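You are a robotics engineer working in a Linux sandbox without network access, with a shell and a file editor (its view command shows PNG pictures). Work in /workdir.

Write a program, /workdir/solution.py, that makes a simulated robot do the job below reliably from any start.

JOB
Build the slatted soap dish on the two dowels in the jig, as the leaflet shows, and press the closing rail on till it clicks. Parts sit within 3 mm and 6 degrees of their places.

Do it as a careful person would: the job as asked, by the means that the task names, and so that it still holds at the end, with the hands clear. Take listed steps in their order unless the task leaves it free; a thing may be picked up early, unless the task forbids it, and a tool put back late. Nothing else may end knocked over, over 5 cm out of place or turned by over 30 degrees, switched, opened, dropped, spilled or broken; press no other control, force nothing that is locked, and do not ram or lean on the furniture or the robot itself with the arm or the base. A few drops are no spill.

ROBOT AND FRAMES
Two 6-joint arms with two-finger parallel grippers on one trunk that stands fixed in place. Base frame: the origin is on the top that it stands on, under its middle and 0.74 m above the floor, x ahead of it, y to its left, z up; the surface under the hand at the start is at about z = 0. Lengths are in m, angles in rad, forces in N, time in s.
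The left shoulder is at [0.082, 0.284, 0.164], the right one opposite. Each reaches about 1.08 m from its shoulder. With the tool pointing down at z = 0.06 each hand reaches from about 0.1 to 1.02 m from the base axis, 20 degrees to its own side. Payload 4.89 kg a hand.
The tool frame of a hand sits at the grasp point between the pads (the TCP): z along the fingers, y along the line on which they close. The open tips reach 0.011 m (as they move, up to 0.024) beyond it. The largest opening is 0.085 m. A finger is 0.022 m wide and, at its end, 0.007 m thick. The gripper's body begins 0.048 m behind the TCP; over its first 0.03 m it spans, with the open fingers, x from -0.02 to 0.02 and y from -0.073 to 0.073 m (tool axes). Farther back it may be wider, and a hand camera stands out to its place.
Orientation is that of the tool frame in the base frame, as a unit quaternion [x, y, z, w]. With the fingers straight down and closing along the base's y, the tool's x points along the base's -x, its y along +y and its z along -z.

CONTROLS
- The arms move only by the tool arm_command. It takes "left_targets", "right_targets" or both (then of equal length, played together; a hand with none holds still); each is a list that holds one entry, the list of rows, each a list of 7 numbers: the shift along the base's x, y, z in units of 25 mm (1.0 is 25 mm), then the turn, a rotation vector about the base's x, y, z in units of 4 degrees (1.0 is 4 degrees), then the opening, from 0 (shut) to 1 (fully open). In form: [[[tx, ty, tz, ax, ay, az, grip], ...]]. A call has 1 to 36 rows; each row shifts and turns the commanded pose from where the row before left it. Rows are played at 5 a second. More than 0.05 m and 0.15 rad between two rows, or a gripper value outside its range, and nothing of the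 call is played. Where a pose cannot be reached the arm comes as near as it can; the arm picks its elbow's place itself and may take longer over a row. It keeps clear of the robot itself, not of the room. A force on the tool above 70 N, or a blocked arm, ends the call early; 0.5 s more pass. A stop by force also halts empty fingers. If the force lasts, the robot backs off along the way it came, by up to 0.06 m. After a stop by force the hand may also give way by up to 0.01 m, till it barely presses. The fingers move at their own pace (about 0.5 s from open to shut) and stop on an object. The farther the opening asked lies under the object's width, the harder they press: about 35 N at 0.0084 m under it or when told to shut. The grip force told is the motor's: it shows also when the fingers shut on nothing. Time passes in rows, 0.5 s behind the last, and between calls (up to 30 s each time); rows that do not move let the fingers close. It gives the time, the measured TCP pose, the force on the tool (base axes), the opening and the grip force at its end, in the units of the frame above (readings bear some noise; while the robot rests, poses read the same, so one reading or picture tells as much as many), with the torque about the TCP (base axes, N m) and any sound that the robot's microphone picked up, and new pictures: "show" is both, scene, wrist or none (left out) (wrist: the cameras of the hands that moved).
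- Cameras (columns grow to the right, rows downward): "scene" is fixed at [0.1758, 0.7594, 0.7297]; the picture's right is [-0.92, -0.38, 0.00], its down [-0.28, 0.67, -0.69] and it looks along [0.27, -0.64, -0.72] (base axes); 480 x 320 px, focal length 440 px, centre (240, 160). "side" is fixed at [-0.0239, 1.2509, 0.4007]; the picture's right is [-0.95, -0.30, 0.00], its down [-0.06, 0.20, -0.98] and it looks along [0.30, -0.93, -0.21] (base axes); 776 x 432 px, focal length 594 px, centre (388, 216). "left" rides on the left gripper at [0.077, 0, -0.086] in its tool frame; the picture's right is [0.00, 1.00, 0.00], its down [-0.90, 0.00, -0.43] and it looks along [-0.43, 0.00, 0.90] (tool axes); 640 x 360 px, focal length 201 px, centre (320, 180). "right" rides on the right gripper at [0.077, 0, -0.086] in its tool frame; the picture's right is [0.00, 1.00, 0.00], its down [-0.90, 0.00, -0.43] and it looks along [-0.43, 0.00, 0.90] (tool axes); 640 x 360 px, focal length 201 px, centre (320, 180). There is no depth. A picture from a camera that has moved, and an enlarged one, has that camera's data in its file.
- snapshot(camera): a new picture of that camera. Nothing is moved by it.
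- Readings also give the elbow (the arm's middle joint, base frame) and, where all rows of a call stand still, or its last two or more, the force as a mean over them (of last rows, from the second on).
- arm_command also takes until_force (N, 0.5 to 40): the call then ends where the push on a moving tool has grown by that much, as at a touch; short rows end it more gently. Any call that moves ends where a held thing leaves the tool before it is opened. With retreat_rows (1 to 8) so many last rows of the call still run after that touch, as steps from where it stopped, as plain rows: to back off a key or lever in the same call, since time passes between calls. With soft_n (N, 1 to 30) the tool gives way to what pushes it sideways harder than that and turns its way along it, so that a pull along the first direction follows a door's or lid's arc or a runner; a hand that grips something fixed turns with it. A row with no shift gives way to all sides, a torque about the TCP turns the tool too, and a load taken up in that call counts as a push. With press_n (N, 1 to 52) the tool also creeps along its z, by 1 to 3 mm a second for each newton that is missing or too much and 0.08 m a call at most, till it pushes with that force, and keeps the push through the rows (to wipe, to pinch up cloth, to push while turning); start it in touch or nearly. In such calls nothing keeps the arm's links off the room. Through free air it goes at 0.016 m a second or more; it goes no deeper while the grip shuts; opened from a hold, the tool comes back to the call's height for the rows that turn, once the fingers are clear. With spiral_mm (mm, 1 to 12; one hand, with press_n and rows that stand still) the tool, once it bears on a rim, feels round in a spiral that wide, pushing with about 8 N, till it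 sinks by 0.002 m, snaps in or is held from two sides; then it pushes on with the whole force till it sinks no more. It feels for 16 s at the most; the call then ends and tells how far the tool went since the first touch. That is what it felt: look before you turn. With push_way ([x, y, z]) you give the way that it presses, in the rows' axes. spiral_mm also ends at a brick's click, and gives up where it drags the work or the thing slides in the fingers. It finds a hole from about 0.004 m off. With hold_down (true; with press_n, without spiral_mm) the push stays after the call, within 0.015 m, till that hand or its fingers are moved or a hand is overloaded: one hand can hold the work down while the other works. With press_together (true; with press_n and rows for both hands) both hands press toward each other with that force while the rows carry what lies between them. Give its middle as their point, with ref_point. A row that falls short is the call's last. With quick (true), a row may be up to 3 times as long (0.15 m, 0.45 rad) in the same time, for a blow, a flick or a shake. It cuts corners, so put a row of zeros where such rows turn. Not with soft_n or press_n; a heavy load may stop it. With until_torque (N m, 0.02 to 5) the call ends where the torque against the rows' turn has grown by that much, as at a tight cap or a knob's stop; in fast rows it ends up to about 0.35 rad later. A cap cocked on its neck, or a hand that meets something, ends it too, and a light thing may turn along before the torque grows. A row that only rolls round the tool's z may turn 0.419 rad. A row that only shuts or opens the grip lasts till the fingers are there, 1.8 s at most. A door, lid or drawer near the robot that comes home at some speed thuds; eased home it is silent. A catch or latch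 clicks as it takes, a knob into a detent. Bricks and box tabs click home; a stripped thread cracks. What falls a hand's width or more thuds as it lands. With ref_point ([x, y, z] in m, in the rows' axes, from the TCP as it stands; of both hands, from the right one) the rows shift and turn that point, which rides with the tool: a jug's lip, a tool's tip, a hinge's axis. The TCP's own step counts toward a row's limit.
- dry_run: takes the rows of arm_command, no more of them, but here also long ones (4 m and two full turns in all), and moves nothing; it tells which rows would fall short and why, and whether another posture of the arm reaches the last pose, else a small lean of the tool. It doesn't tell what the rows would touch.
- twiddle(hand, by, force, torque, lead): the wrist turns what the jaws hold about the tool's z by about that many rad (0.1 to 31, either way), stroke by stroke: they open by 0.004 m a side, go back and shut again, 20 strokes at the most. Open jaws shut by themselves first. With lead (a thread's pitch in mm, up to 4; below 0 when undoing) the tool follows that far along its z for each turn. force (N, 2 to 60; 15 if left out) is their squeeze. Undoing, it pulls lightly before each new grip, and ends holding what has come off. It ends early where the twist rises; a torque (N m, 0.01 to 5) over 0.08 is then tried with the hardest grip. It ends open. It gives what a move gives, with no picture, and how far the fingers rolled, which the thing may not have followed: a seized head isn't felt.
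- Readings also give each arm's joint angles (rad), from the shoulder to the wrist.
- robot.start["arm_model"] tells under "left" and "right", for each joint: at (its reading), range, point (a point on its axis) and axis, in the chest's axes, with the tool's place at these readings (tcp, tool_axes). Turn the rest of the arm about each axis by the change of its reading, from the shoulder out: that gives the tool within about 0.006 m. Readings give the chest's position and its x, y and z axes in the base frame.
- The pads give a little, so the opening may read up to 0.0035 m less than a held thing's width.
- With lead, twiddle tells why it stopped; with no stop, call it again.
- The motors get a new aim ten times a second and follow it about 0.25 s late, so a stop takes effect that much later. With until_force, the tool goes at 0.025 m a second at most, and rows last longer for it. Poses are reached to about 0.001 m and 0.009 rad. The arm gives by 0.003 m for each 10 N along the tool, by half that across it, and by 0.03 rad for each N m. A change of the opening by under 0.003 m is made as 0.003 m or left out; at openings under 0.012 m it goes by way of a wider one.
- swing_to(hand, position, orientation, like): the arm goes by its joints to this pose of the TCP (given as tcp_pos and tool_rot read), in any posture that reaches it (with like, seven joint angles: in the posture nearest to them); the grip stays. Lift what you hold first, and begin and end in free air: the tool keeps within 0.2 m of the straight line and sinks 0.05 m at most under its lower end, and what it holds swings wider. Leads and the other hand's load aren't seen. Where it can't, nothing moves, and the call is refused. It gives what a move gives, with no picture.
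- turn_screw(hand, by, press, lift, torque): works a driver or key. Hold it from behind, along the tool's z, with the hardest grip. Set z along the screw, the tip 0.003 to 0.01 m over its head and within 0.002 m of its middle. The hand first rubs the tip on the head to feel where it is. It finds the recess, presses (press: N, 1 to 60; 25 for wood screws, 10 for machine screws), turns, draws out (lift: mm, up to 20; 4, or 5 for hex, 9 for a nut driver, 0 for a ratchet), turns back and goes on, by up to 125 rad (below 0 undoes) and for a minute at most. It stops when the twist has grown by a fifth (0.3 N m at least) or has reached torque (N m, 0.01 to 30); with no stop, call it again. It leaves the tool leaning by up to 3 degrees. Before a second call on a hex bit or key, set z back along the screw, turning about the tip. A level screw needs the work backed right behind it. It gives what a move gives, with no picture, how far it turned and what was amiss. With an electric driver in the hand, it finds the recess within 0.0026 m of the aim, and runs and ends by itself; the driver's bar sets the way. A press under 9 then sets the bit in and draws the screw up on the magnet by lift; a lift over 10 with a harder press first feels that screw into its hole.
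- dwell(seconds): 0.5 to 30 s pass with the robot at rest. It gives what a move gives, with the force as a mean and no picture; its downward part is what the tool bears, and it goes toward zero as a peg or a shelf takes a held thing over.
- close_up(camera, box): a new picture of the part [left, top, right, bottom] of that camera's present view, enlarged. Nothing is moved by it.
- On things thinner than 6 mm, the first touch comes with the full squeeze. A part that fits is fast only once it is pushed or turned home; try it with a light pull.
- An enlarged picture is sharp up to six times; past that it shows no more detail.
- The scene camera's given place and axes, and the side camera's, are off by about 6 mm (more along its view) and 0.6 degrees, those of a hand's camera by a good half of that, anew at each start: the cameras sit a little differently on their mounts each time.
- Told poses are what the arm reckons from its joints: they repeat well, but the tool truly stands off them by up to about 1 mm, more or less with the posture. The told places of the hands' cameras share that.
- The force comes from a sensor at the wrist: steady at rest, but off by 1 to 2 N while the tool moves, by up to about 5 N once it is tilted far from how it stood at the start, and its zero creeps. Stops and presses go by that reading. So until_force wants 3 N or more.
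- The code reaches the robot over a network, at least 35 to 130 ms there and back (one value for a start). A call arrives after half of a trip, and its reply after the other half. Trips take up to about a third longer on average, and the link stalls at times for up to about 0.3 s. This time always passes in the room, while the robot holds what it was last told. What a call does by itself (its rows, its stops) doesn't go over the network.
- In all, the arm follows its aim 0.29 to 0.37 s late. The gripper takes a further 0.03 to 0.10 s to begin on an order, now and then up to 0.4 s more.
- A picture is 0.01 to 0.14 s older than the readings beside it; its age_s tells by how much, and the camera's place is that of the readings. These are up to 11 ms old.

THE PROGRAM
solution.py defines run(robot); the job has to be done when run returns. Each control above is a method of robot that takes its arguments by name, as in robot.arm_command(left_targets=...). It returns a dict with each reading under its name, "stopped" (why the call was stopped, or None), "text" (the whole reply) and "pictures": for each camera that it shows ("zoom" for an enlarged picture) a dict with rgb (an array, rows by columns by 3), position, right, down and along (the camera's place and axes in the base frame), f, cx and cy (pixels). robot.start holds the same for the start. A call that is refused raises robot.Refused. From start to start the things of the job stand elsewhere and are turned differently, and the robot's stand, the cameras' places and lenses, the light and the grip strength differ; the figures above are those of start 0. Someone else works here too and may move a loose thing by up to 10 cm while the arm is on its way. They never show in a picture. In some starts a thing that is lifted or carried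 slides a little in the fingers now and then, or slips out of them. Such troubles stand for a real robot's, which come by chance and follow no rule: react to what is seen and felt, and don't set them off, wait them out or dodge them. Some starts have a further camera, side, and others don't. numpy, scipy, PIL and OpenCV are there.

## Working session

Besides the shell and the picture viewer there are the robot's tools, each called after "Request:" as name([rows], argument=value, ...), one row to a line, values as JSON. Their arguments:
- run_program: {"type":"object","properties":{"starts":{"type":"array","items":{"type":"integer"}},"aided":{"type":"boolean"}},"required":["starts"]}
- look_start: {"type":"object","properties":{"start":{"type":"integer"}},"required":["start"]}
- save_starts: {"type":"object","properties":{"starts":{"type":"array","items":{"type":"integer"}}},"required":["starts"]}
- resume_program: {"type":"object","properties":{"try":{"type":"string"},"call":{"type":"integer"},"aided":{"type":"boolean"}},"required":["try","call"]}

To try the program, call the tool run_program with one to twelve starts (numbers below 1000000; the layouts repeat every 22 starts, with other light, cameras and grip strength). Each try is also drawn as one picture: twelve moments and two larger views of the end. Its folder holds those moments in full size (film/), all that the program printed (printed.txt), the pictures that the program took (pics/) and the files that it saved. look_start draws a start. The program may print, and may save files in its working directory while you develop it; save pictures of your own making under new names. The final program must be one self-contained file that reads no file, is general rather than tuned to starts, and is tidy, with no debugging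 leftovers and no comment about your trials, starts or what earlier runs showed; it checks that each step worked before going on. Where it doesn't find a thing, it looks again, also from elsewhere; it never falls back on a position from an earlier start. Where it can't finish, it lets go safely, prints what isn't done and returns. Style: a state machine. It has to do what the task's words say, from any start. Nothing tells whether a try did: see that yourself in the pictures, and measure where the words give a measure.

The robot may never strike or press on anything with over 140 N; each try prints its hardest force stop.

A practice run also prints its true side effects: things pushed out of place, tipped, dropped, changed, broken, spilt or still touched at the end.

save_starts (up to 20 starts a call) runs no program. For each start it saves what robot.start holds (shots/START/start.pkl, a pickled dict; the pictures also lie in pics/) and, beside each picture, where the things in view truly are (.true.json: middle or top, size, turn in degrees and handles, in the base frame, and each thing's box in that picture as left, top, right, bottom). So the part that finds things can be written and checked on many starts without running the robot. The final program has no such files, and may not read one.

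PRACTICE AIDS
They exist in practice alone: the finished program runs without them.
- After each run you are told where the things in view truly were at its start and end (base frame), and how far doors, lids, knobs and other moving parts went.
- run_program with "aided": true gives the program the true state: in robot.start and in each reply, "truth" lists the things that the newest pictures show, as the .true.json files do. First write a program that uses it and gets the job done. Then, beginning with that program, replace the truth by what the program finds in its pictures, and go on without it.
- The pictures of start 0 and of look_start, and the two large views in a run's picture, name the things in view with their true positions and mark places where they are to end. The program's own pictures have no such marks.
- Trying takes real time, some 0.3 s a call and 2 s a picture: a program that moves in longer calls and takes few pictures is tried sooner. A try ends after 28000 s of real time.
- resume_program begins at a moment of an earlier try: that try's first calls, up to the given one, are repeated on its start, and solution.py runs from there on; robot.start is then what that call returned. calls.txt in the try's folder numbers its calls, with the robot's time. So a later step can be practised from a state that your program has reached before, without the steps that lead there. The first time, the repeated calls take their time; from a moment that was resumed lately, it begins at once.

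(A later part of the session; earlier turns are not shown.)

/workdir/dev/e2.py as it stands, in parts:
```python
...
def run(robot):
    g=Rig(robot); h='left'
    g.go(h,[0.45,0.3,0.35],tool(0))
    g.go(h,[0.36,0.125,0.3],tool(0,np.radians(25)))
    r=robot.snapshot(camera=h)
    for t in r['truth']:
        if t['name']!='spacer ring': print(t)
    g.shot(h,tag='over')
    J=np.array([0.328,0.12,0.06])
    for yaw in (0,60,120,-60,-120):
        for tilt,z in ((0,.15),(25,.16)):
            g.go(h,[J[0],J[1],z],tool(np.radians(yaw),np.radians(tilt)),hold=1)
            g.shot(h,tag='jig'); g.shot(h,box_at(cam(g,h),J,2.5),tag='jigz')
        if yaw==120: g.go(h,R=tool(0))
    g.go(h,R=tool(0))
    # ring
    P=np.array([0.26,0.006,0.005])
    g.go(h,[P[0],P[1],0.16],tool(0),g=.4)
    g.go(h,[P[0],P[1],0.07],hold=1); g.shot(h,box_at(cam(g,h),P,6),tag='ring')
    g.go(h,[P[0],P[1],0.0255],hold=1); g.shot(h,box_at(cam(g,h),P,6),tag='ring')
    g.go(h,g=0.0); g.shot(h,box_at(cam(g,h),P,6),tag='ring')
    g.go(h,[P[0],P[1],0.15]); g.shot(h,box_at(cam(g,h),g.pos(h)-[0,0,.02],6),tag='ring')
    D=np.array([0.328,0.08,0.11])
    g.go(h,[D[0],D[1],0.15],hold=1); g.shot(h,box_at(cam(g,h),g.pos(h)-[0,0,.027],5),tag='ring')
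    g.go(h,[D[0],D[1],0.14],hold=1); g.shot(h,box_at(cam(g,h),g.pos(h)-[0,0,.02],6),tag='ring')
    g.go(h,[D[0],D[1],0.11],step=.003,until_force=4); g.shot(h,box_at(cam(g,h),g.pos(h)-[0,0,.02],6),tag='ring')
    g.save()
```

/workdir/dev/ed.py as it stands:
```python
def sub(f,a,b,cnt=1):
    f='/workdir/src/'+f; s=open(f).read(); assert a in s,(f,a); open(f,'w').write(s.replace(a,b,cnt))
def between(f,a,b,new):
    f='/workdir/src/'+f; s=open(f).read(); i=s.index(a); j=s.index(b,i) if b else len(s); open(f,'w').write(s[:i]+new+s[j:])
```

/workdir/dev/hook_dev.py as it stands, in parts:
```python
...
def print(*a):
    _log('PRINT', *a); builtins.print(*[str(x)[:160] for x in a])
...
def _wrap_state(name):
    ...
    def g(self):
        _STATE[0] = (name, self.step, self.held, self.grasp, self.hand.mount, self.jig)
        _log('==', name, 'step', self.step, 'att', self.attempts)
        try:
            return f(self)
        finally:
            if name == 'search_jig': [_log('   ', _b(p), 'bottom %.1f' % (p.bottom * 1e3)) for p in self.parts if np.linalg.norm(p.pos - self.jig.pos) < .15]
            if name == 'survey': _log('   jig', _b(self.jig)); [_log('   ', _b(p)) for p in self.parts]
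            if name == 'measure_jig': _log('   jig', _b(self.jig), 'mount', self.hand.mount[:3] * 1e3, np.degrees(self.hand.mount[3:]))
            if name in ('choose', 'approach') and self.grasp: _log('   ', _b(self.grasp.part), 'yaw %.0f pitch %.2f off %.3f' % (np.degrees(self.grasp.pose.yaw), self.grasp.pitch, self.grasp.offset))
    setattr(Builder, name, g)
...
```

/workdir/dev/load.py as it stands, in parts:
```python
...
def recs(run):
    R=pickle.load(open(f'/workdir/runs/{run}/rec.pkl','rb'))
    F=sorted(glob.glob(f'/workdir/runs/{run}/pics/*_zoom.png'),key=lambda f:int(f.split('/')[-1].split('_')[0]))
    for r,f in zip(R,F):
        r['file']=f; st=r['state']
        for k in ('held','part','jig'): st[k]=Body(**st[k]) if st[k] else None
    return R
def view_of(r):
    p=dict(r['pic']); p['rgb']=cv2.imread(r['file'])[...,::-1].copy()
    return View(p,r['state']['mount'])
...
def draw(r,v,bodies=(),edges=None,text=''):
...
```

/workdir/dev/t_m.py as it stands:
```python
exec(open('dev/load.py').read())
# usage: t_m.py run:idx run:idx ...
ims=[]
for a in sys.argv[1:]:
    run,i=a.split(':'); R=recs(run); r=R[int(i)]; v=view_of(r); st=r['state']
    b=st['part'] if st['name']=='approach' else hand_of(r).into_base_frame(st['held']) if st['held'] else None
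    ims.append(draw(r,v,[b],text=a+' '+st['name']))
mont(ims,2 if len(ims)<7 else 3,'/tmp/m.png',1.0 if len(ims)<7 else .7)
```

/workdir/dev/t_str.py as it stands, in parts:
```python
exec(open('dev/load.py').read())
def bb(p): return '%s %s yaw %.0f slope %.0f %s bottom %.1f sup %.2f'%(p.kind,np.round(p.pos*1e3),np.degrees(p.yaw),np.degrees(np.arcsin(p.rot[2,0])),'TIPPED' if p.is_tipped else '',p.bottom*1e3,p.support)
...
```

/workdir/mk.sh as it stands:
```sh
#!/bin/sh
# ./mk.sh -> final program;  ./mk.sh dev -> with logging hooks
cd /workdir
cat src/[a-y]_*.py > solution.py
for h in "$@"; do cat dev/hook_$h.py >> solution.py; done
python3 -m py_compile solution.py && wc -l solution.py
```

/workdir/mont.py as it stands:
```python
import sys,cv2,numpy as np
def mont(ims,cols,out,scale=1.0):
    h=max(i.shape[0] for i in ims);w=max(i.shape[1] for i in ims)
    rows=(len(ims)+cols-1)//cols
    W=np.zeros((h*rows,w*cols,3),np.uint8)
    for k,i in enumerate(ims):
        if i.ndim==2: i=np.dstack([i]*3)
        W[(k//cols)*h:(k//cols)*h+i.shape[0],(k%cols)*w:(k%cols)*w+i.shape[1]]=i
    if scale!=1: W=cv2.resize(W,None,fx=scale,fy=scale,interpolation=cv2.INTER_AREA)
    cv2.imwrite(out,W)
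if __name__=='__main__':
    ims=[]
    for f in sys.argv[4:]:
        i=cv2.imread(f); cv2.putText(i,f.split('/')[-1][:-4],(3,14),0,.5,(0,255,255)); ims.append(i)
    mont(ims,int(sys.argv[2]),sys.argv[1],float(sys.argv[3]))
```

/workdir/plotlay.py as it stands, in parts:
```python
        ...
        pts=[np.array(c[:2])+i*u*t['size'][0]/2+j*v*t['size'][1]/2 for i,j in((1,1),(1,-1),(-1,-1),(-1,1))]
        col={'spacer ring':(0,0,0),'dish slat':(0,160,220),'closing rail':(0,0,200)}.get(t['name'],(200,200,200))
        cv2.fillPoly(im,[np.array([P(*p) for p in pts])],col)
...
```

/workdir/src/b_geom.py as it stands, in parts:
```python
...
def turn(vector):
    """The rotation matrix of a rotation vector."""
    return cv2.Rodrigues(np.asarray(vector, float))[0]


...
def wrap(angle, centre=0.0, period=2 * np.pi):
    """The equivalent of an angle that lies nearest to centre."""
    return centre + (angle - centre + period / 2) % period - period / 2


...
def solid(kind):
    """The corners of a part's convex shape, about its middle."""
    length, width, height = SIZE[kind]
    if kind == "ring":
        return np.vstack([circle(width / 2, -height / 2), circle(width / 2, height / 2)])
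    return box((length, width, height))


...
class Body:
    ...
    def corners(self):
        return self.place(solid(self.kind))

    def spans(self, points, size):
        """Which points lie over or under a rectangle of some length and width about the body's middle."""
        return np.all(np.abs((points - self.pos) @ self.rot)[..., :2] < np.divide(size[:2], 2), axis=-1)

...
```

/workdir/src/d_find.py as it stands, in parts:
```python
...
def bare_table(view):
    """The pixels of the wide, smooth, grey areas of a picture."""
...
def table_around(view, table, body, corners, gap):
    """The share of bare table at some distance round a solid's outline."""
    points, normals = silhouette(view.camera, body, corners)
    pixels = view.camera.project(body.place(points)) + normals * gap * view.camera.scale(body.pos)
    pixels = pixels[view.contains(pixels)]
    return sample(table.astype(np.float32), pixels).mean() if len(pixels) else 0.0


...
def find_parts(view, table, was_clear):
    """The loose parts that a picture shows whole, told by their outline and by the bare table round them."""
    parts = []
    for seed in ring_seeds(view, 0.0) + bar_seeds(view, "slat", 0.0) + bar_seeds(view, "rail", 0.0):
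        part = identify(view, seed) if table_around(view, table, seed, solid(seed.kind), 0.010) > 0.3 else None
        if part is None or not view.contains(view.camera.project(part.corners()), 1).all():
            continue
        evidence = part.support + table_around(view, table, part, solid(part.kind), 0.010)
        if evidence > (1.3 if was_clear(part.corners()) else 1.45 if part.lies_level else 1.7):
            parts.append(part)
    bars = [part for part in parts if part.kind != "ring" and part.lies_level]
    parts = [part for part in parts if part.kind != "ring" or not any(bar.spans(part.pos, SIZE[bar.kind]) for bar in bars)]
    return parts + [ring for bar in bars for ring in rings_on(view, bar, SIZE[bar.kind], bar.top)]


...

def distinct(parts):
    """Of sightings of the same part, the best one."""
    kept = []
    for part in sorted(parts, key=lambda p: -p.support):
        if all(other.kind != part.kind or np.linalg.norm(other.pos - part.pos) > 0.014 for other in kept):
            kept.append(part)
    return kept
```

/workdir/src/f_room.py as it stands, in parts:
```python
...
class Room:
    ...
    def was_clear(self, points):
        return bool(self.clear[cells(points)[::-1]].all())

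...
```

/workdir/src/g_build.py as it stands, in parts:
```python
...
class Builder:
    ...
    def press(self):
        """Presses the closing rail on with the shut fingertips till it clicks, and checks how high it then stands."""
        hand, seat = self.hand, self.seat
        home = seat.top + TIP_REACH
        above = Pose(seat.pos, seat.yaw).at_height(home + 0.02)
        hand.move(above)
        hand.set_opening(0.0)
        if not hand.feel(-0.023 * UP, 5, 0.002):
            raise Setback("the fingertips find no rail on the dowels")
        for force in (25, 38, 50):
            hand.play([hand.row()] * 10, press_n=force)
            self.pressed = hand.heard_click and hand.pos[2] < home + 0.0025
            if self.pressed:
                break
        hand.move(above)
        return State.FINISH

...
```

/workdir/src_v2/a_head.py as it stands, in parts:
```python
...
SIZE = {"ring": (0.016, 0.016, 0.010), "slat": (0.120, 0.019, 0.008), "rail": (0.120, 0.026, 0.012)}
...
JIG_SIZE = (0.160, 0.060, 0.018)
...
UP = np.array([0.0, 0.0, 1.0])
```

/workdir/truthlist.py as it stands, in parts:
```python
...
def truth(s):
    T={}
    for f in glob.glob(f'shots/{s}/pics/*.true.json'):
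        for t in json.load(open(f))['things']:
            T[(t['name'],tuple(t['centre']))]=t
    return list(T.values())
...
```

View /tmp/m.png

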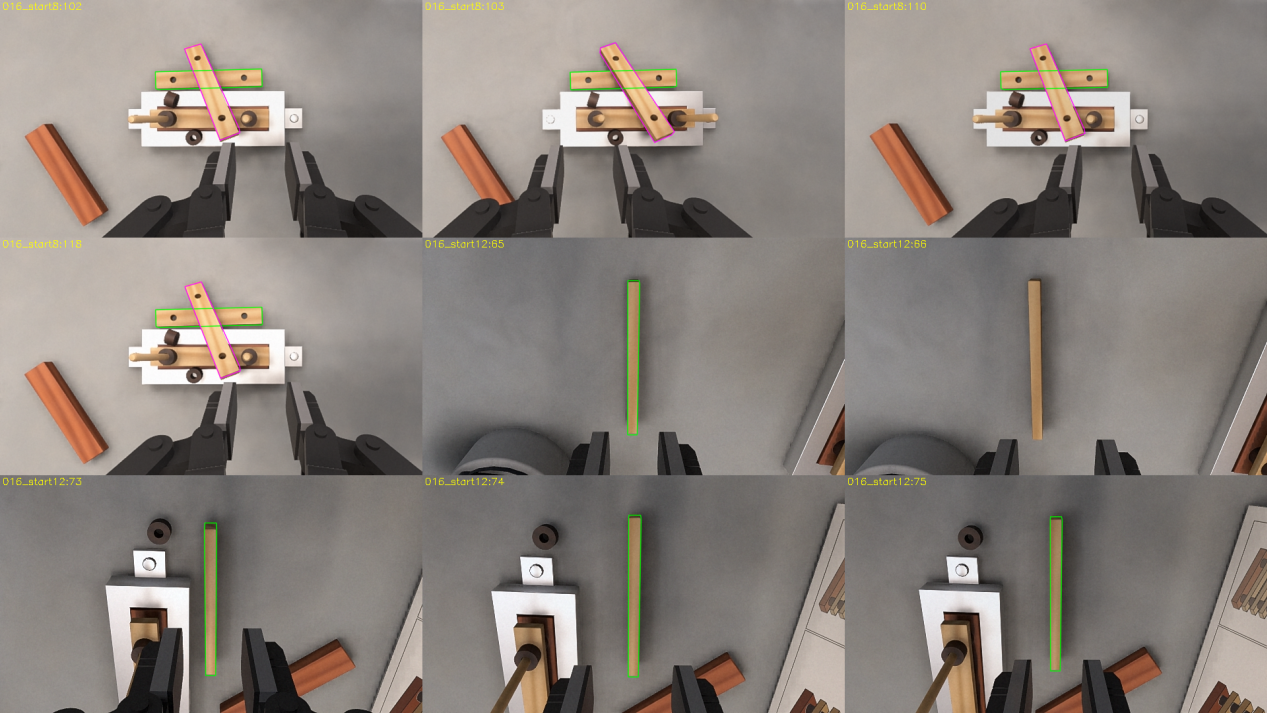

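```bash
cd /workdir; cat > /tmp/ed4.py <<'E'
exec(open('/workdir/dev/ed.py').read())
sub('b_geom.py',"np.abs((points - self.pos) @ self.rot)[..., :2]","np.abs((points - self.pos) @ turn(self.yaw * UP))[..., :2]")
between('d_find.py','def distinct(','','''def is_same(part, other):
    """Whether two sightings are of one part."""
    if part.kind == "ring":
        return other.kind == "ring" and np.linalg.norm(other.pos - part.pos) < 0.014
    is_parallel = abs(wrap(other.yaw - part.yaw, 0.0, np.pi)) < 0.35
    return other.kind == part.kind and is_parallel and part.spans(other.pos, (0.1, 0.026))


def distinct(parts):
    """Of sightings of the same part, the best one."""
    kept = []
    for part in sorted(parts, key=lambda part: -part.support):
        if not any(is_same(part, other) for other in kept):
            kept.append(part)
    return kept
''')
E
python3 /tmp/ed4.py; cat truthlist.py | head -20; cat > dev/t_sur.py <<'E'
exec(open('dev/load.py').read())
import truthlist
for run in sys.argv[1:]:
    R=recs(run); s=int(run.split('start')[1])%22; mount=R[-1]['state']['mount']; jig=R[-1]['state']['jig']
    T=[(n,np.array(p)) for n,p in TRUTH(s)] if False else None
    pics=[r for r in R if r['state']['name']=='survey' and r['state']['step']==0][:6]
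    t=time.time(); C=[]
    for k,r in enumerate(pics):
        r['state']['mount']=mount; v=view_of(r); tb=bare_table(v)
        for p in find_parts(v,tb,lambda c:True):
            if not jig.spans(p.pos,JIG_SIZE): C.append((p,p.support+table_around(v,tb,p,solid(p.kind),.01),k))
    ok=[p for p,e,k in C if e>(1.45 if p.lies_level else 1.7)]
    D=distinct(ok); best=lambda p:max(e for q,e,k in C if is_same(p,q))
    rej=[(p,e,k) for p,e,k in C if not any(is_same(p,q) for q in D)]
    print(run,'%.0fs'%(time.time()-t),[sum(p.kind==k for p in D) for k in SIZE],'min ev %.2f'%min(best(p) for p in D),'odd',[(p.kind,np.round(p.pos*1e3).tolist(),round(p.support,2)) for p in D if not p.lies_level],'rej',[(p.kind,np.round(p.pos*1e3).tolist(),round(float(e),2)) for p,e,k in rej])
E
python3 dev/t_sur.py $(cd runs; ls -d 017_* 015_* 013_start[1235] 012*)
```

```text
import json,glob,collections,numpy as np
def truth(s):
    T={}
    for f in glob.glob(f'shots/{s}/pics/*.true.json'):
        for t in json.load(open(f))['things']:
            T[(t['name'],tuple(t['centre']))]=t
    return list(T.values())
if __name__=='__main__':
    allp=collections.defaultdict(list)
    for s in range(24):
        T=truth(s)
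        c=collections.Counter(t['name'] for t in T)
        print(s,dict(c))
        for t in T: allp[t['name']].append(t['centre']+t['size']+[t['yaw'],t['tilt']])
    for k,v in allp.items():
        v=np.array(v); print(k,len(v),v.min(0),v.max(0))
012_start0 11s [10, 4, 1] min ev 1.92 odd [] rej [('ring', [296.0, -381.0, 8.0], 1.35), ('ring', [295.0, -380.0, 8.0], 1.33)]
013_start1 12s [10, 4, 1] min ev 1.89 odd [] rej [('ring', [297.0, -382.0, 8.0], 1.32), ('rail', [583.0, 452.0, 28.0], 1.36)]
013_start2 11s [10, 4, 1] min ev 1.83 odd [] rej [('ring', [295.0, -383.0, 8.0], 1.33)]
013_start3 11s [10, 4, 1] min ev 1.89 odd [] rej [('ring', [332.0, -332.0, 8.0], 1.33), ('rail', [544.0, 493.0, 13.0], 1.43)]
013_start5 14s [10, 3, 1] min ev 1.82 odd [] rej [('rail', [500.0, 393.0, 6.0], 1.32)]
015_start4 15s [10, 4, 1] min ev 1.58 odd [] rej []
015_start6 11s [10, 4, 1] min ev 1.84 odd [] rej []
017_start116 10s [10, 4, 1] min ev 1.79 odd [] rej []
017_start117 10s [10, 4, 1] min ev 1.88 odd [] rej []
017_start118 9s [11, 4, 1] min ev 1.50 odd [] rej [('ring', [413.0, -397.0, 8.0], 1.57), ('ring', [294.0, -284.0, 8.0], 1.31), ('ring', [413.0, -397.0, 8.0], 1.61), ('ring', [381.0, -284.0, 8.0], 1.31)]
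017_start119 13s [10, 4, 1] min ev 1.96 odd [] rej [('rail', [549.0, 393.0, 6.0], 1.33)]
017_start120 12s [10, 4, 1] min ev 2.00 odd [] rej []
017_start121 13s [10, 4, 1] min ev 1.92 odd [] rej []
017_start122 12s [10, 4, 1] min ev 1.83 odd [] rej [('ring', [332.0, -382.0, 8.0], 1.32), ('rail', [544.0, 442.0, 13.0], 1.46)]
017_start124 12s [10, 4, 1] min ev 1.93 odd [] rej [('ring', [294.0, -382.0, 8.0], 1.32)]
```

```bash
cd /workdir; cat > /tmp/t.py <<'E'
exec(open('dev/load.py').read())
import truthlist
ims=[]
for run in ('017_start118','013_start5'):
    R=recs(run); s=int(run.split('start')[1])%22; mount=R[-1]['state']['mount']; jig=R[-1]['state']['jig']
    T=np.array([t['centre'] for t in truthlist.truth(s) if t['name'] in('spacer ring','dish slat','closing rail')])
    for k,r in enumerate(R[:6]):
        r['state']['mount']=mount; v=view_of(r); tb=bare_table(v)
        P=[p for p in find_parts(v,tb,lambda c:True) if not jig.spans(p.pos,JIG_SIZE)]
        F=[p for p in P if np.linalg.norm(T-p.pos,axis=1).min()>.01]
        for p in F: print(run,k,p.kind,p.pos*1e3,p.support,table_around(v,tb,p,solid(p.kind),.01),p.lies_level)
        if F or (s==5 and k%2): ims.append(draw(r,v,F if s!=5 else P,text=run+' %d'%k))
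    print([ (t['name'],t['centre']) for t in truthlist.truth(s) if t['name']!='spacer ring'])
mont(ims,2,'/tmp/m.png',1.0)
E
python3 /tmp/t.py
```

```text
017_start118 2 ring [ 417.68 -441.08    5.  ] 0.6071428571428571 0.89285713 True
017_start118 2 ring [ 413.03 -397.19    8.  ] 0.8148148148148148 0.7513951 False
017_start118 2 ring [ 293.55 -283.67    8.  ] 0.8076923076923077 0.5 False
017_start118 4 ring [ 413.23 -396.74    8.  ] 0.8064516129032258 0.8011709 False
017_start118 4 ring [ 381.15 -283.53    8.  ] 0.7931034482758621 0.51724136 False
[('dish slat', [0.459, 0.272, 0.004]), ('dish slat', [0.17, 0.428, 0.004]), ('dish slat', [0.299, 0.39, 0.004]), ('dish slat', [0.449, 0.504, 0.004]), ('closing rail', [0.39, 0.052, 0.006]), ('leaflet', [0.628, 0.247, 0.133])]
013_start5 5 rail [500.42 393.09   6.  ] 0.7777777777777778 0.5448022 True
[('dish slat', [0.167, 0.271, 0.004]), ('dish slat', [0.002, 0.169, 0.004]), ('dish slat', [0.253, 0.297, 0.004]), ('dish slat', [0.351, 0.386, 0.004]), ('closing rail', [0.325, -0.013, 0.006]), ('leaflet', [0.521, 0.063, 0.133])]
```

View /tmp/m.png

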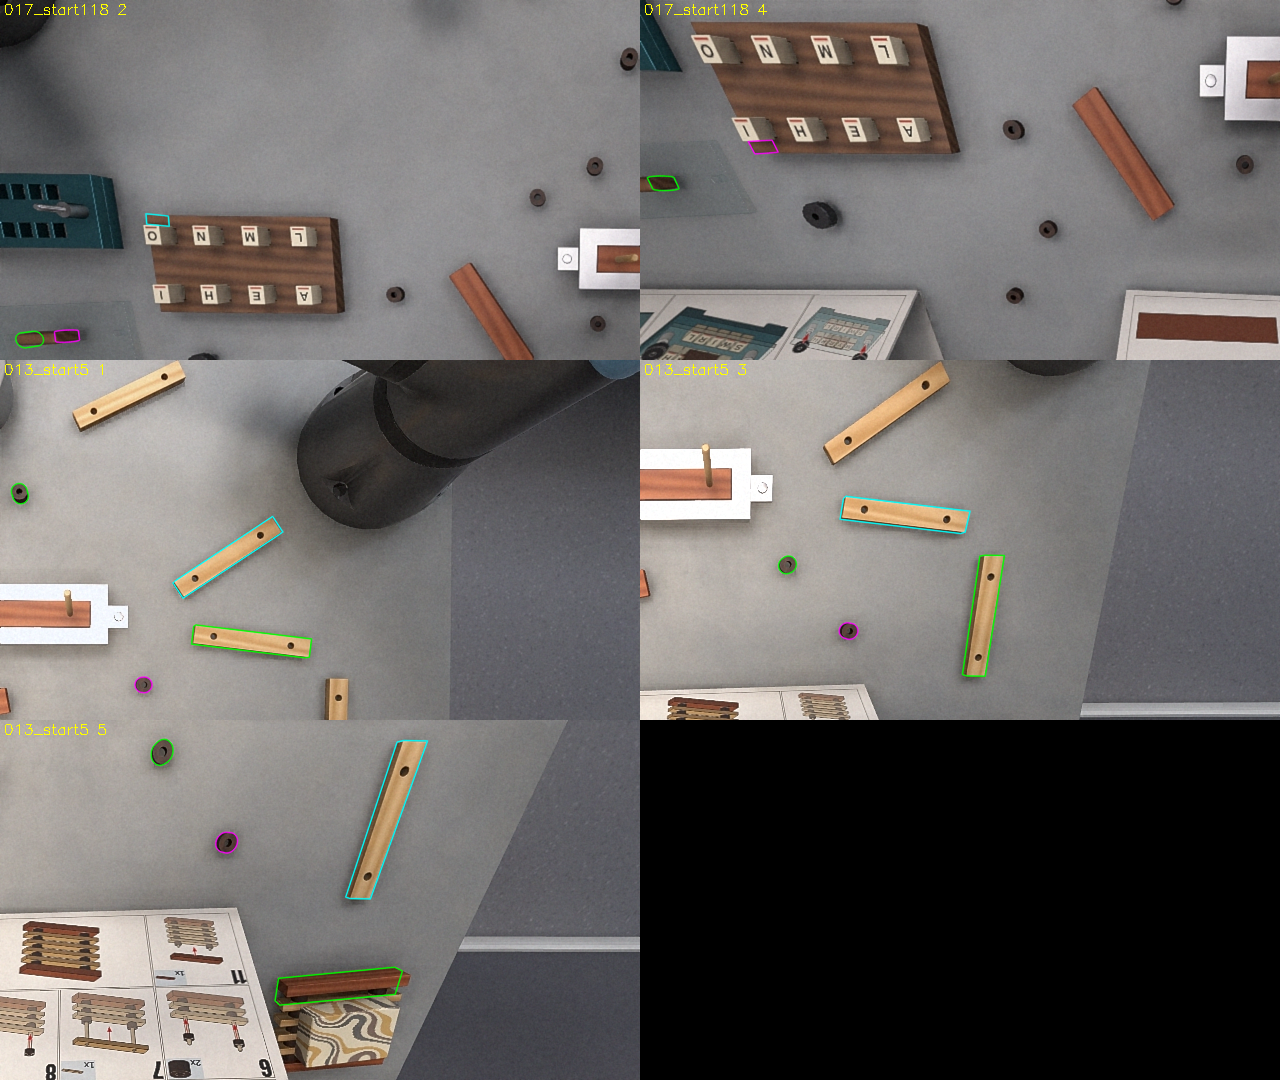

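```bash
cd /workdir; python3 - <<'E'
exec(open('/workdir/dev/ed.py').read())
sub('d_find.py','''        evidence = part.support + table_around(view, table, part, solid(part.kind), 0.010)
        if evidence > (1.3 if was_clear(part.corners()) else 1.45 if part.lies_level else 1.7):''','''        evidence = 1.5 * part.support + table_around(view, table, part, solid(part.kind), 0.010)
        if evidence > (1.7 if was_clear(part.corners()) else 1.95 if part.lies_level else 2.2):''')
E
sed -i "s/if name in ('choose', 'approach') and self.grasp: _log('   ', _b(self.grasp.part),/if name in ('choose', 'approach') and self.grasp: _log('   ', type(self.grasp).__name__, _b(self.grasp.part),/" dev/hook_dev.py; ./mk.sh dev chaos
```

```text
1511 solution.py
```

Request:
run_program(starts=[7,8,12,3])

```text
start 7: the program ran to its end; ended at 1130 s after 669 calls; force stops 0; side effects: none; picture: runs/018_start7/film.png
truly, at the start (base frame, m): spacer ring middle [0.35, -0.065, 0.005], turned 98.0 degrees; spacer ring middle [0.217, 0.162, 0.005], turned -127.0 degrees; dish slat middle [0.223, 0.249, 0.004], turned 40.0 degrees; spacer ring middle [0.41, 0.166, 0.005], turned 58.0 degrees; spacer ring middle [0.387, -0.068, 0.005], turned -79.0 degrees; dish slat middle [0.449, 0.398, 0.004], turned 175.0 degrees; spacer ring middle [0.317, -0.028, 0.005], turned -127.0 degrees; spacer ring middle [0.435, 0.1, 0.005], turned -110.0 degrees; dish slat middle [0.34, 0.352, 0.004], turned -97.0 degrees; spacer ring middle [0.391, 0.081, 0.005], turned -137.0 degrees; spacer ring middle [0.29, 0.01, 0.005], turned -161.0 degrees; dish slat middle [0.087, 0.271, 0.004], turned 169.0 degrees; spacer ring middle [0.369, -0.137, 0.005], turned -34.0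 degrees; spacer ring middle [0.444, 0.011, 0.005], turned 76.0 degrees; closing rail middle [0.254, -0.107, 0.006], turned -76.0 degrees; leaflet middle [0.6, 0.144, 0.133], turned -93.0 degrees
truly, at the end (base frame, m): spacer ring middle [0.328, 0.16, 0.061], turned 99.0 degrees; spacer ring middle [0.328, 0.08, 0.025], turned -36.0 degrees; dish slat middle [0.328, 0.12, 0.034], turned -90.0 degrees; spacer ring middle [0.328, 0.16, 0.025], turned -176.0 degrees; spacer ring middle [0.328, 0.08, 0.061], turned -79.0 degrees; dish slat middle [0.384, 0.141, 0.004], turned 89.0 degrees; spacer ring middle [0.328, 0.16, 0.043], turned -68.0 degrees; spacer ring middle [0.328, 0.08, 0.043], turned -158.0 degrees; dish slat middle [0.328, 0.12, 0.052], turned 90.0 degrees; spacer ring middle [0.328, 0.16, 0.078], turned 6.0 degrees; spacer ring middle [0.328, 0.08, 0.078], turned -66.0 degrees; dish slat middle [0.328, 0.12, 0.069], turned -90.0 degrees; spacer ring middle [0.384, 0.18, 0.015], turned 48.0 degrees; spacer ring middle [0.213, 0.141, 0.007], turned 128.0 degrees; closing rail middle [0.254, -0.107, 0.006], turned -76.0 degrees; leaflet middle [0.6, 0.144, 0.133], turned -93.0 degrees
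aim, part 1: staged drop
aim, part 3: staged drop
aim, part 3: staged drop
the fingertips find no slat in its place
aim, part 5: staged drop
aim, part 7: staged drop
the ring is not on the dowels
aim, part 9: staged drop
the fingertips find no slat in its place
aim, part 9: staged drop
aim, part 11: staged drop
approach, part 12: the slat is not where it was seen
approach, part 12: the slat is not where it was seen
approach, part 12: the slat is not where it was seen
approach, part 12: the slat is not where it was seen
approach, part 12: the slat is not where it was seen
not done: slat, ring, ring, rail not fixed on the dowels

start 8: the program ran to its end; ended at 1017 s after 704 calls; force stops 0; side effects: none; picture: runs/018_start8/film.png
truly, at the start (base frame, m): spacer ring middle [0.367, -0.049, 0.005], turned 164.0 degrees; spacer ring middle [0.531, -0.083, 0.005], turned 160.0 degrees; dish slat middle [0.459, 0.272, 0.004], turned 63.0 degrees; spacer ring middle [0.075, 0.097, 0.005], turned 84.0 degrees; spacer ring middle [0.237, 0.156, 0.005], turned -6.0 degrees; dish slat middle [0.17, 0.428, 0.004], turned -67.0 degrees; spacer ring middle [0.268, 0.1, 0.005], turned -81.0 degrees; spacer ring middle [0.222, 0.229, 0.005], turned 157.0 degrees; dish slat middle [0.299, 0.39, 0.004], turned -77.0 degrees; spacer ring middle [0.377, 0.405, 0.005], turned 97.0 degrees; spacer ring middle [0.139, 0.186, 0.005], turned 155.0 degrees; dish slat middle [0.449, 0.504, 0.004], turned -54.0 degrees; spacer ring middle [0.395, 0.163, 0.005], turned -120.0 degrees; spacer ring middle [0.457, -0.033, 0.005], turned 179.0 degrees; closing rail middle [0.39, 0.052, 0.006], turned -147.0 degrees; leaflet middle [0.628, 0.247, 0.133], turned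 -92.0 degrees
truly, at the end (base frame, m): spacer ring middle [0.328, 0.259, 0.061], turned -132.0 degrees; dish slat middle [0.328, 0.22, 0.052], turned 90.0 degrees; spacer ring middle [0.328, 0.18, 0.043], turned 125.0 degrees; dish slat middle [0.328, 0.219, 0.069], turned -90.0 degrees; spacer ring middle [0.328, 0.18, 0.025], turned -73.0 degrees; spacer ring middle [0.328, 0.259, 0.025], turned 157.0 degrees; dish slat middle [0.384, 0.194, 0.004], turned -94.0 degrees; spacer ring middle [0.327, 0.179, 0.078], turned -138.0 degrees; spacer ring middle [0.327, 0.259, 0.078], turned -113.0 degrees; dish slat middle [0.328, 0.22, 0.034], turned -90.0 degrees; spacer ring middle [0.409, 0.164, 0.005], turned -82.0 degrees; spacer ring middle [0.405, 0.182, 0.005], turned 101.0 degrees; closing rail middle [0.39, 0.052, 0.006], turned -147.0 degrees; leaflet middle [0.628, 0.247, 0.133], turned -92.0 degrees; letter holder middle [0.338, -0.605, 0.008], turned -90.0 degrees
aim, part 2: staged drop
the ring is not on the dowels
aim, part 3: staged drop
the fingertips find no slat in its place
aim, part 3: staged drop
aim, part 4: staged drop
aim, part 5: staged drop
aim, part 6: staged drop
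the fingertips find no slat in its place
aim, part 6: staged drop
the fingertips find no slat in its place
aim, part 9: staged drop
the fingertips find no slat in its place
aim, part 9: staged drop
no slat can be found or reached
not done: slat, ring, ring, rail not fixed on the dowels

start 12: the program ran to its end; ended at 1019 s after 636 calls; force stops 0; side effects: sd ring7 on the floor; picture: runs/018_start12/film.png
truly, at the start (base frame, m): spacer ring middle [0.198, 0.17, 0.005], turned 19.0 degrees; spacer ring middle [0.397, -0.026, 0.005], turned -129.0 degrees; dish slat middle [0.117, 0.311, 0.004], turned -173.0 degrees; spacer ring middle [0.288, -0.165, 0.005], turned 130.0 degrees; spacer ring middle [0.148, 0.134, 0.005], turned 135.0 degrees; dish slat middle [0.307, 0.343, 0.004], turned -87.0 degrees; spacer ring middle [0.256, -0.063, 0.005], turned -97.0 degrees; spacer ring middle [0.296, -0.024, 0.005], turned -57.0 degrees; dish slat middle [0.398, 0.217, 0.004], turned -50.0 degrees; spacer ring middle [0.339, -0.139, 0.005], turned -151.0 degrees; spacer ring middle [0.211, -0.041, 0.005], turned -35.0 degrees; dish slat middle [0.139, 0.058, 0.004], turned -170.0 degrees; spacer ring middle [0.201, -0.119, 0.005], turned -100.0 degrees; spacer ring middle [0.286, 0.234, 0.005], turned -149.0 degrees; closing rail middle [0.389, 0.099, 0.006], turned 39.0 degrees; leaflet middle [0.568, 0.05, 0.133], turned -93.0 degrees
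truly, at the end (base frame, m): spacer ring middle [0.279, 0.16, 0.025], turned 39.0 degrees; spacer ring middle [0.279, 0.16, 0.043], turned -37.0 degrees; dish slat middle [0.278, 0.12, 0.069], turned 90.0 degrees; spacer ring middle [0.278, 0.16, 0.078], turned -140.0 degrees; spacer ring middle [0.278, 0.08, 0.025], turned 138.0 degrees; dish slat middle [0.157, 0.133, 0.004], turned -106.0 degrees; spacer ring middle [0.279, 0.16, 0.061], turned -98.0 degrees; spacer ring middle [0.278, 0.08, 0.043], turned -55.0 degrees; dish slat middle [0.279, 0.12, 0.034], turned -90.0 degrees; spacer ring middle [0.279, 0.08, 0.078], turned 146.0 degrees; spacer ring middle [-0.31, 0.799, -0.733], turned -57.0 degrees; dish slat middle [0.279, 0.12, 0.052], turned 90.0 degrees; spacer ring middle [0.278, 0.08, 0.061], turned -100.0 degrees; spacer ring middle [0.286, 0.234, 0.005], turned -149.0 degrees; closing rail middle [0.389, 0.099, 0.006], turned 39.0 degrees; dowelled rail middle [0.278, 0.12, 0.059], turned -90.0 degrees
pick_up, part 2: the fingers did not close on the ring
aim, part 3: staged drop
aim, part 3: staged drop
aim, part 6: staged drop
aim, part 6: staged drop
aim, part 7: staged drop
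pick_up, part 9: the fingers did not close on the slat
aim, part 10: staged drop
aim, part 11: staged drop
approach, part 12: the slat is not where it was seen
approach, part 12: the slat is not where it was seen
approach, part 12: the slat is not where it was seen
aim, part 12: staged drop
the fingertips find no slat in its place
not done: slat, ring, ring, rail not fixed on the dowels

start 3: the program ran to its end; ended at 920 s after 533 calls; force stops 0; side effects: none; picture: runs/018_start3/film.png
truly, at the start (base frame, m): spacer ring middle [0.361, 0.205, 0.005], turned -22.0 degrees; spacer ring middle [0.236, -0.038, 0.005], turned 154.0 degrees; dish slat middle [0.21, 0.445, 0.004], turned -154.0 degrees; spacer ring middle [0.357, 0.353, 0.005], turned 84.0 degrees; spacer ring middle [0.194, 0.03, 0.005], turned -175.0 degrees; dish slat middle [0.081, 0.26, 0.004], turned -29.0 degrees; spacer ring middle [0.39, 0.279, 0.005], turned -39.0 degrees; spacer ring middle [0.362, 0.073, 0.005], turned -97.0 degrees; dish slat middle [0.308, 0.392, 0.004], turned -103.0 degrees; spacer ring middle [0.369, 0.125, 0.005], turned -162.0 degrees; spacer ring middle [0.404, 0.193, 0.005], turned 12.0 degrees; dish slat middle [0.472, 0.452, 0.004], turned -81.0 degrees; spacer ring middle [0.319, 0.008, 0.005], turned -177.0 degrees; spacer ring middle [0.009, 0.093, 0.005], turned -136.0 degrees; closing rail middle [0.177, 0.124, 0.006], turned 84.0 degrees; leaflet middle [0.583, 0.161, 0.133], turned -89.0 degrees
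truly, at the end (base frame, m): spacer ring middle [0.278, 0.129, 0.061], turned 144.0 degrees; spacer ring middle [0.278, 0.13, 0.043], turned 158.0 degrees; dish slat middle [0.278, 0.169, 0.052], turned 91.0 degrees; spacer ring middle [0.202, 0.116, 0.007], turned 176.0 degrees; spacer ring middle [0.167, 0.238, 0.007], turned -107.0 degrees; dish slat middle [0.323, 0.174, 0.012], turned -90.0 degrees; spacer ring middle [0.201, 0.147, 0.005], turned -53.0 degrees; spacer ring middle [0.278, 0.21, 0.025], turned -98.0 degrees; dish slat middle [0.33, 0.19, 0.004], turned 91.0 degrees; spacer ring middle [0.278, 0.209, 0.061], turned -131.0 degrees; spacer ring middle [0.278, 0.21, 0.043], turned 41.0 degrees; dish slat middle [0.278, 0.17, 0.034], turned -90.0 degrees; spacer ring middle [0.278, 0.13, 0.025], turned -175.0 degrees; spacer ring middle [0.238, 0.198, 0.005], turned -46.0 degrees; closing rail middle [0.177, 0.124, 0.006], turned 84.0 degrees; dowelled rail middle [0.278, 0.17, 0.059], turned -90.0 degrees
pick_up, part 1: the fingers did not close on the ring
aim, part 3: staged drop
aim, part 3: staged drop
aim, part 4: staged drop
the ring is not on the dowels
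aim, part 5: staged drop
aim, part 7: staged drop
aim, part 8: staged drop
aim, part 9: staged drop
aim, part 9: staged drop
the fingertips find no slat in its place
approach, part 9: the slat is not where it was seen
drag, part 9: the fingertips find no slat
not done: slat, ring, ring, slat, ring, ring, rail not fixed on the dowels
```

```bash
cd /workdir; for s in 3 12; do grep -B12 -m1 "did not close on the ring" runs/018_start$s/log.txt | cut -c1-140 | tail -10; done; for s in 7 12 3; do echo == $s; grep -B5 "not where it was" runs/018_start$s/log.txt | grep -E "pic|Grasp|Drag" | cut -c1-140 | awk '!s[$0]++' | head -8; done
```

```text
== approach step 0 att 1
  #37 t89.7 l n=10  [390.5 279.9 149.6] F [0.5, -0.2, 0.5] w 0.0291  
  #38 pic 20
    Grasp ring [390.59 278.38   5.  ] yaw 0.5 tilt 0.0 sup 1.00 yaw 0 pitch 0.00 off 0.000
== pick_up step 0 att 1
  #39 t91.4 l n=3  [391.  279.4  45.9] F [0.2, 0.3, 0.6] w 0.0291  
  #40 t93.0 l n=4 {'until_force': 6} [390.5 279.7  25.9] F [0.5, -0.3, 0.7] w 0.0291  
  #41 t94.4 l n=2  [390.5 279.7  25.8] F [0.3, -0.3, 0.6] w 0.0  
  #42 t95.7 l n=2  [390.5 279.7  25.8] F [0.3, 0.0, 0.7] w 0.0288  
PRINT pick_up, part 1: the fingers did not close on the ring
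== approach step 1 att 1
  #63 t125.3 l n=6  [148.5 134.3 150.2] F [0.4, -0.4, -0.6] w 0.0288  
  #64 pic 24
    Grasp ring [149.24 133.44   5.  ] yaw 0.7 tilt 0.0 sup 1.00 yaw 0 pitch 0.00 off 0.000
== pick_up step 1 att 1
  #65 t126.8 l n=3  [148.2 134.   46.2] F [-0.4, -0.6, 0.6] w 0.0284  
  #66 t128.5 l n=5 {'until_force': 6} [148.9 133.6  26.5] F [0.8, -0.2, 0.2] w 0.0284  
  #67 t129.7 l n=2  [148.8 133.6  26.5] F [0.5, -0.2, 0.0] w 0.0  
  #68 t131.0 l n=2  [148.9 133.6  26.4] F [0.6, 0.0, 0.3] w 0.0288  
PRINT pick_up, part 2: the fingers did not close on the ring
== 7
  #556 pic 144
    Grasp slat [401.3  139.67   4.  ] yaw 89.2 tilt 0.0 sup 1.00 yaw -91 pitch 1.00 off 0.052
  #579 pic 152
    Grasp slat [402.07 140.22   4.  ] yaw 89.3 tilt 0.0 sup 1.00 yaw -91 pitch 0.75 off 0.052
  #602 pic 160
    Grasp slat [407.21 140.56   4.  ] yaw 89.3 tilt 0.0 sup 1.00 yaw -91 pitch 1.00 off 0.052
    Grasp slat [413.19 140.72   4.  ] yaw 89.3 tilt 0.0 sup 1.00 yaw -91 pitch 0.00 off -0.009
  #635 pic 170
== 12
  #502 pic 145
    Grasp slat [205.88 111.99   4.  ] yaw 90.6 tilt 0.0 sup 1.00 yaw -89 pitch 0.50 off 0.040
    Grasp slat [191.64 111.92   4.  ] yaw 90.5 tilt 0.0 sup 1.00 yaw -89 pitch 0.00 off 0.009
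  #524 pic 153
    Grasp slat [191.09 112.22   4.  ] yaw 90.6 tilt 0.0 sup 1.00 yaw 91 pitch 0.00 off -0.009
  #545 pic 161
== 3
    Grasp slat [310.48 184.68  54.16] yaw -99.4 tilt 26.8 sup 0.67 yaw 81 pitch 0.00 off 0.055
  #483 pic 138
```

```bash
cd /workdir; python3 dev/t_m.py 018_start7:144 018_start7:170 018_start12:145 018_start12:153 018_start3:138 018_start3:137; grep -B24 "#556 pic" runs/018_start7/log.txt | grep -v "dry" | cut -c1-150 | tail -22
```

```text
  #543 t903.8 l n=2  [327.5  80.3  99.7] F [0.0, -0.6, -0.4] w 0.0292  
  #544 t905.0 l n=2  [327.3  80.5 150.1] F [-0.1, -0.2, -1.0] w 0.0292  
== inspect step 10 att 4
  #545 pic 142
    TINT 0.103
== choose step 11 att 0
    Drag slat [371.79 140.25   4.  ] yaw 89.1 tilt 0.0 sup 0.98 yaw -181 pitch 0.00 off -0.011
== approach step 11 att 1
  #547 t911.1 l n=25  [382.  140.1 149.7] F [-0.2, -0.8, -0.3] w 0.0  
  #548 pic 143
    Drag slat [371.3  140.09   4.  ] yaw 89.2 tilt 0.0 sup 0.96 yaw -181 pitch 0.00 off -0.011
== drag step 11 att 1
  #549 t912.7 l n=3  [382.5 140.   44.3] F [0.0, -0.3, -0.3] w 0.0  
  #550 t916.2 l n=18 {'until_force': 3} [382.8 139.1  31.9] F [-0.3, -0.5, 0.0] w 0.0 stopped in row 15 (left hand): the force on the tool changed by 
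  #551 t919.0 l n=10 {'until_force': 15} [412.8 139.9  32. ] F [-0.5, -0.3, -0.7] w 0.0  
  #552 t920.3 l n=3  [412.3 139.8 150.1] F [-0.1, -0.6, -0.8] w 0.0  
== choose step 11 att 1
    Grasp slat [401.3  139.67   4.  ] yaw 89.2 tilt 0.0 sup 1.00 yaw -91 pitch 1.00 off 0.052
== approach step 11 att 2
  #554 t924.5 l n=16  [399.4  24.2 160. ] F [-2.2, 1.0, -0.8] w 0.032  
  #555 t925.7 l n=2  [400.8  24.9  80.8] F [-2.1, 0.0, -0.6] w 0.032  
  #556 pic 144
```

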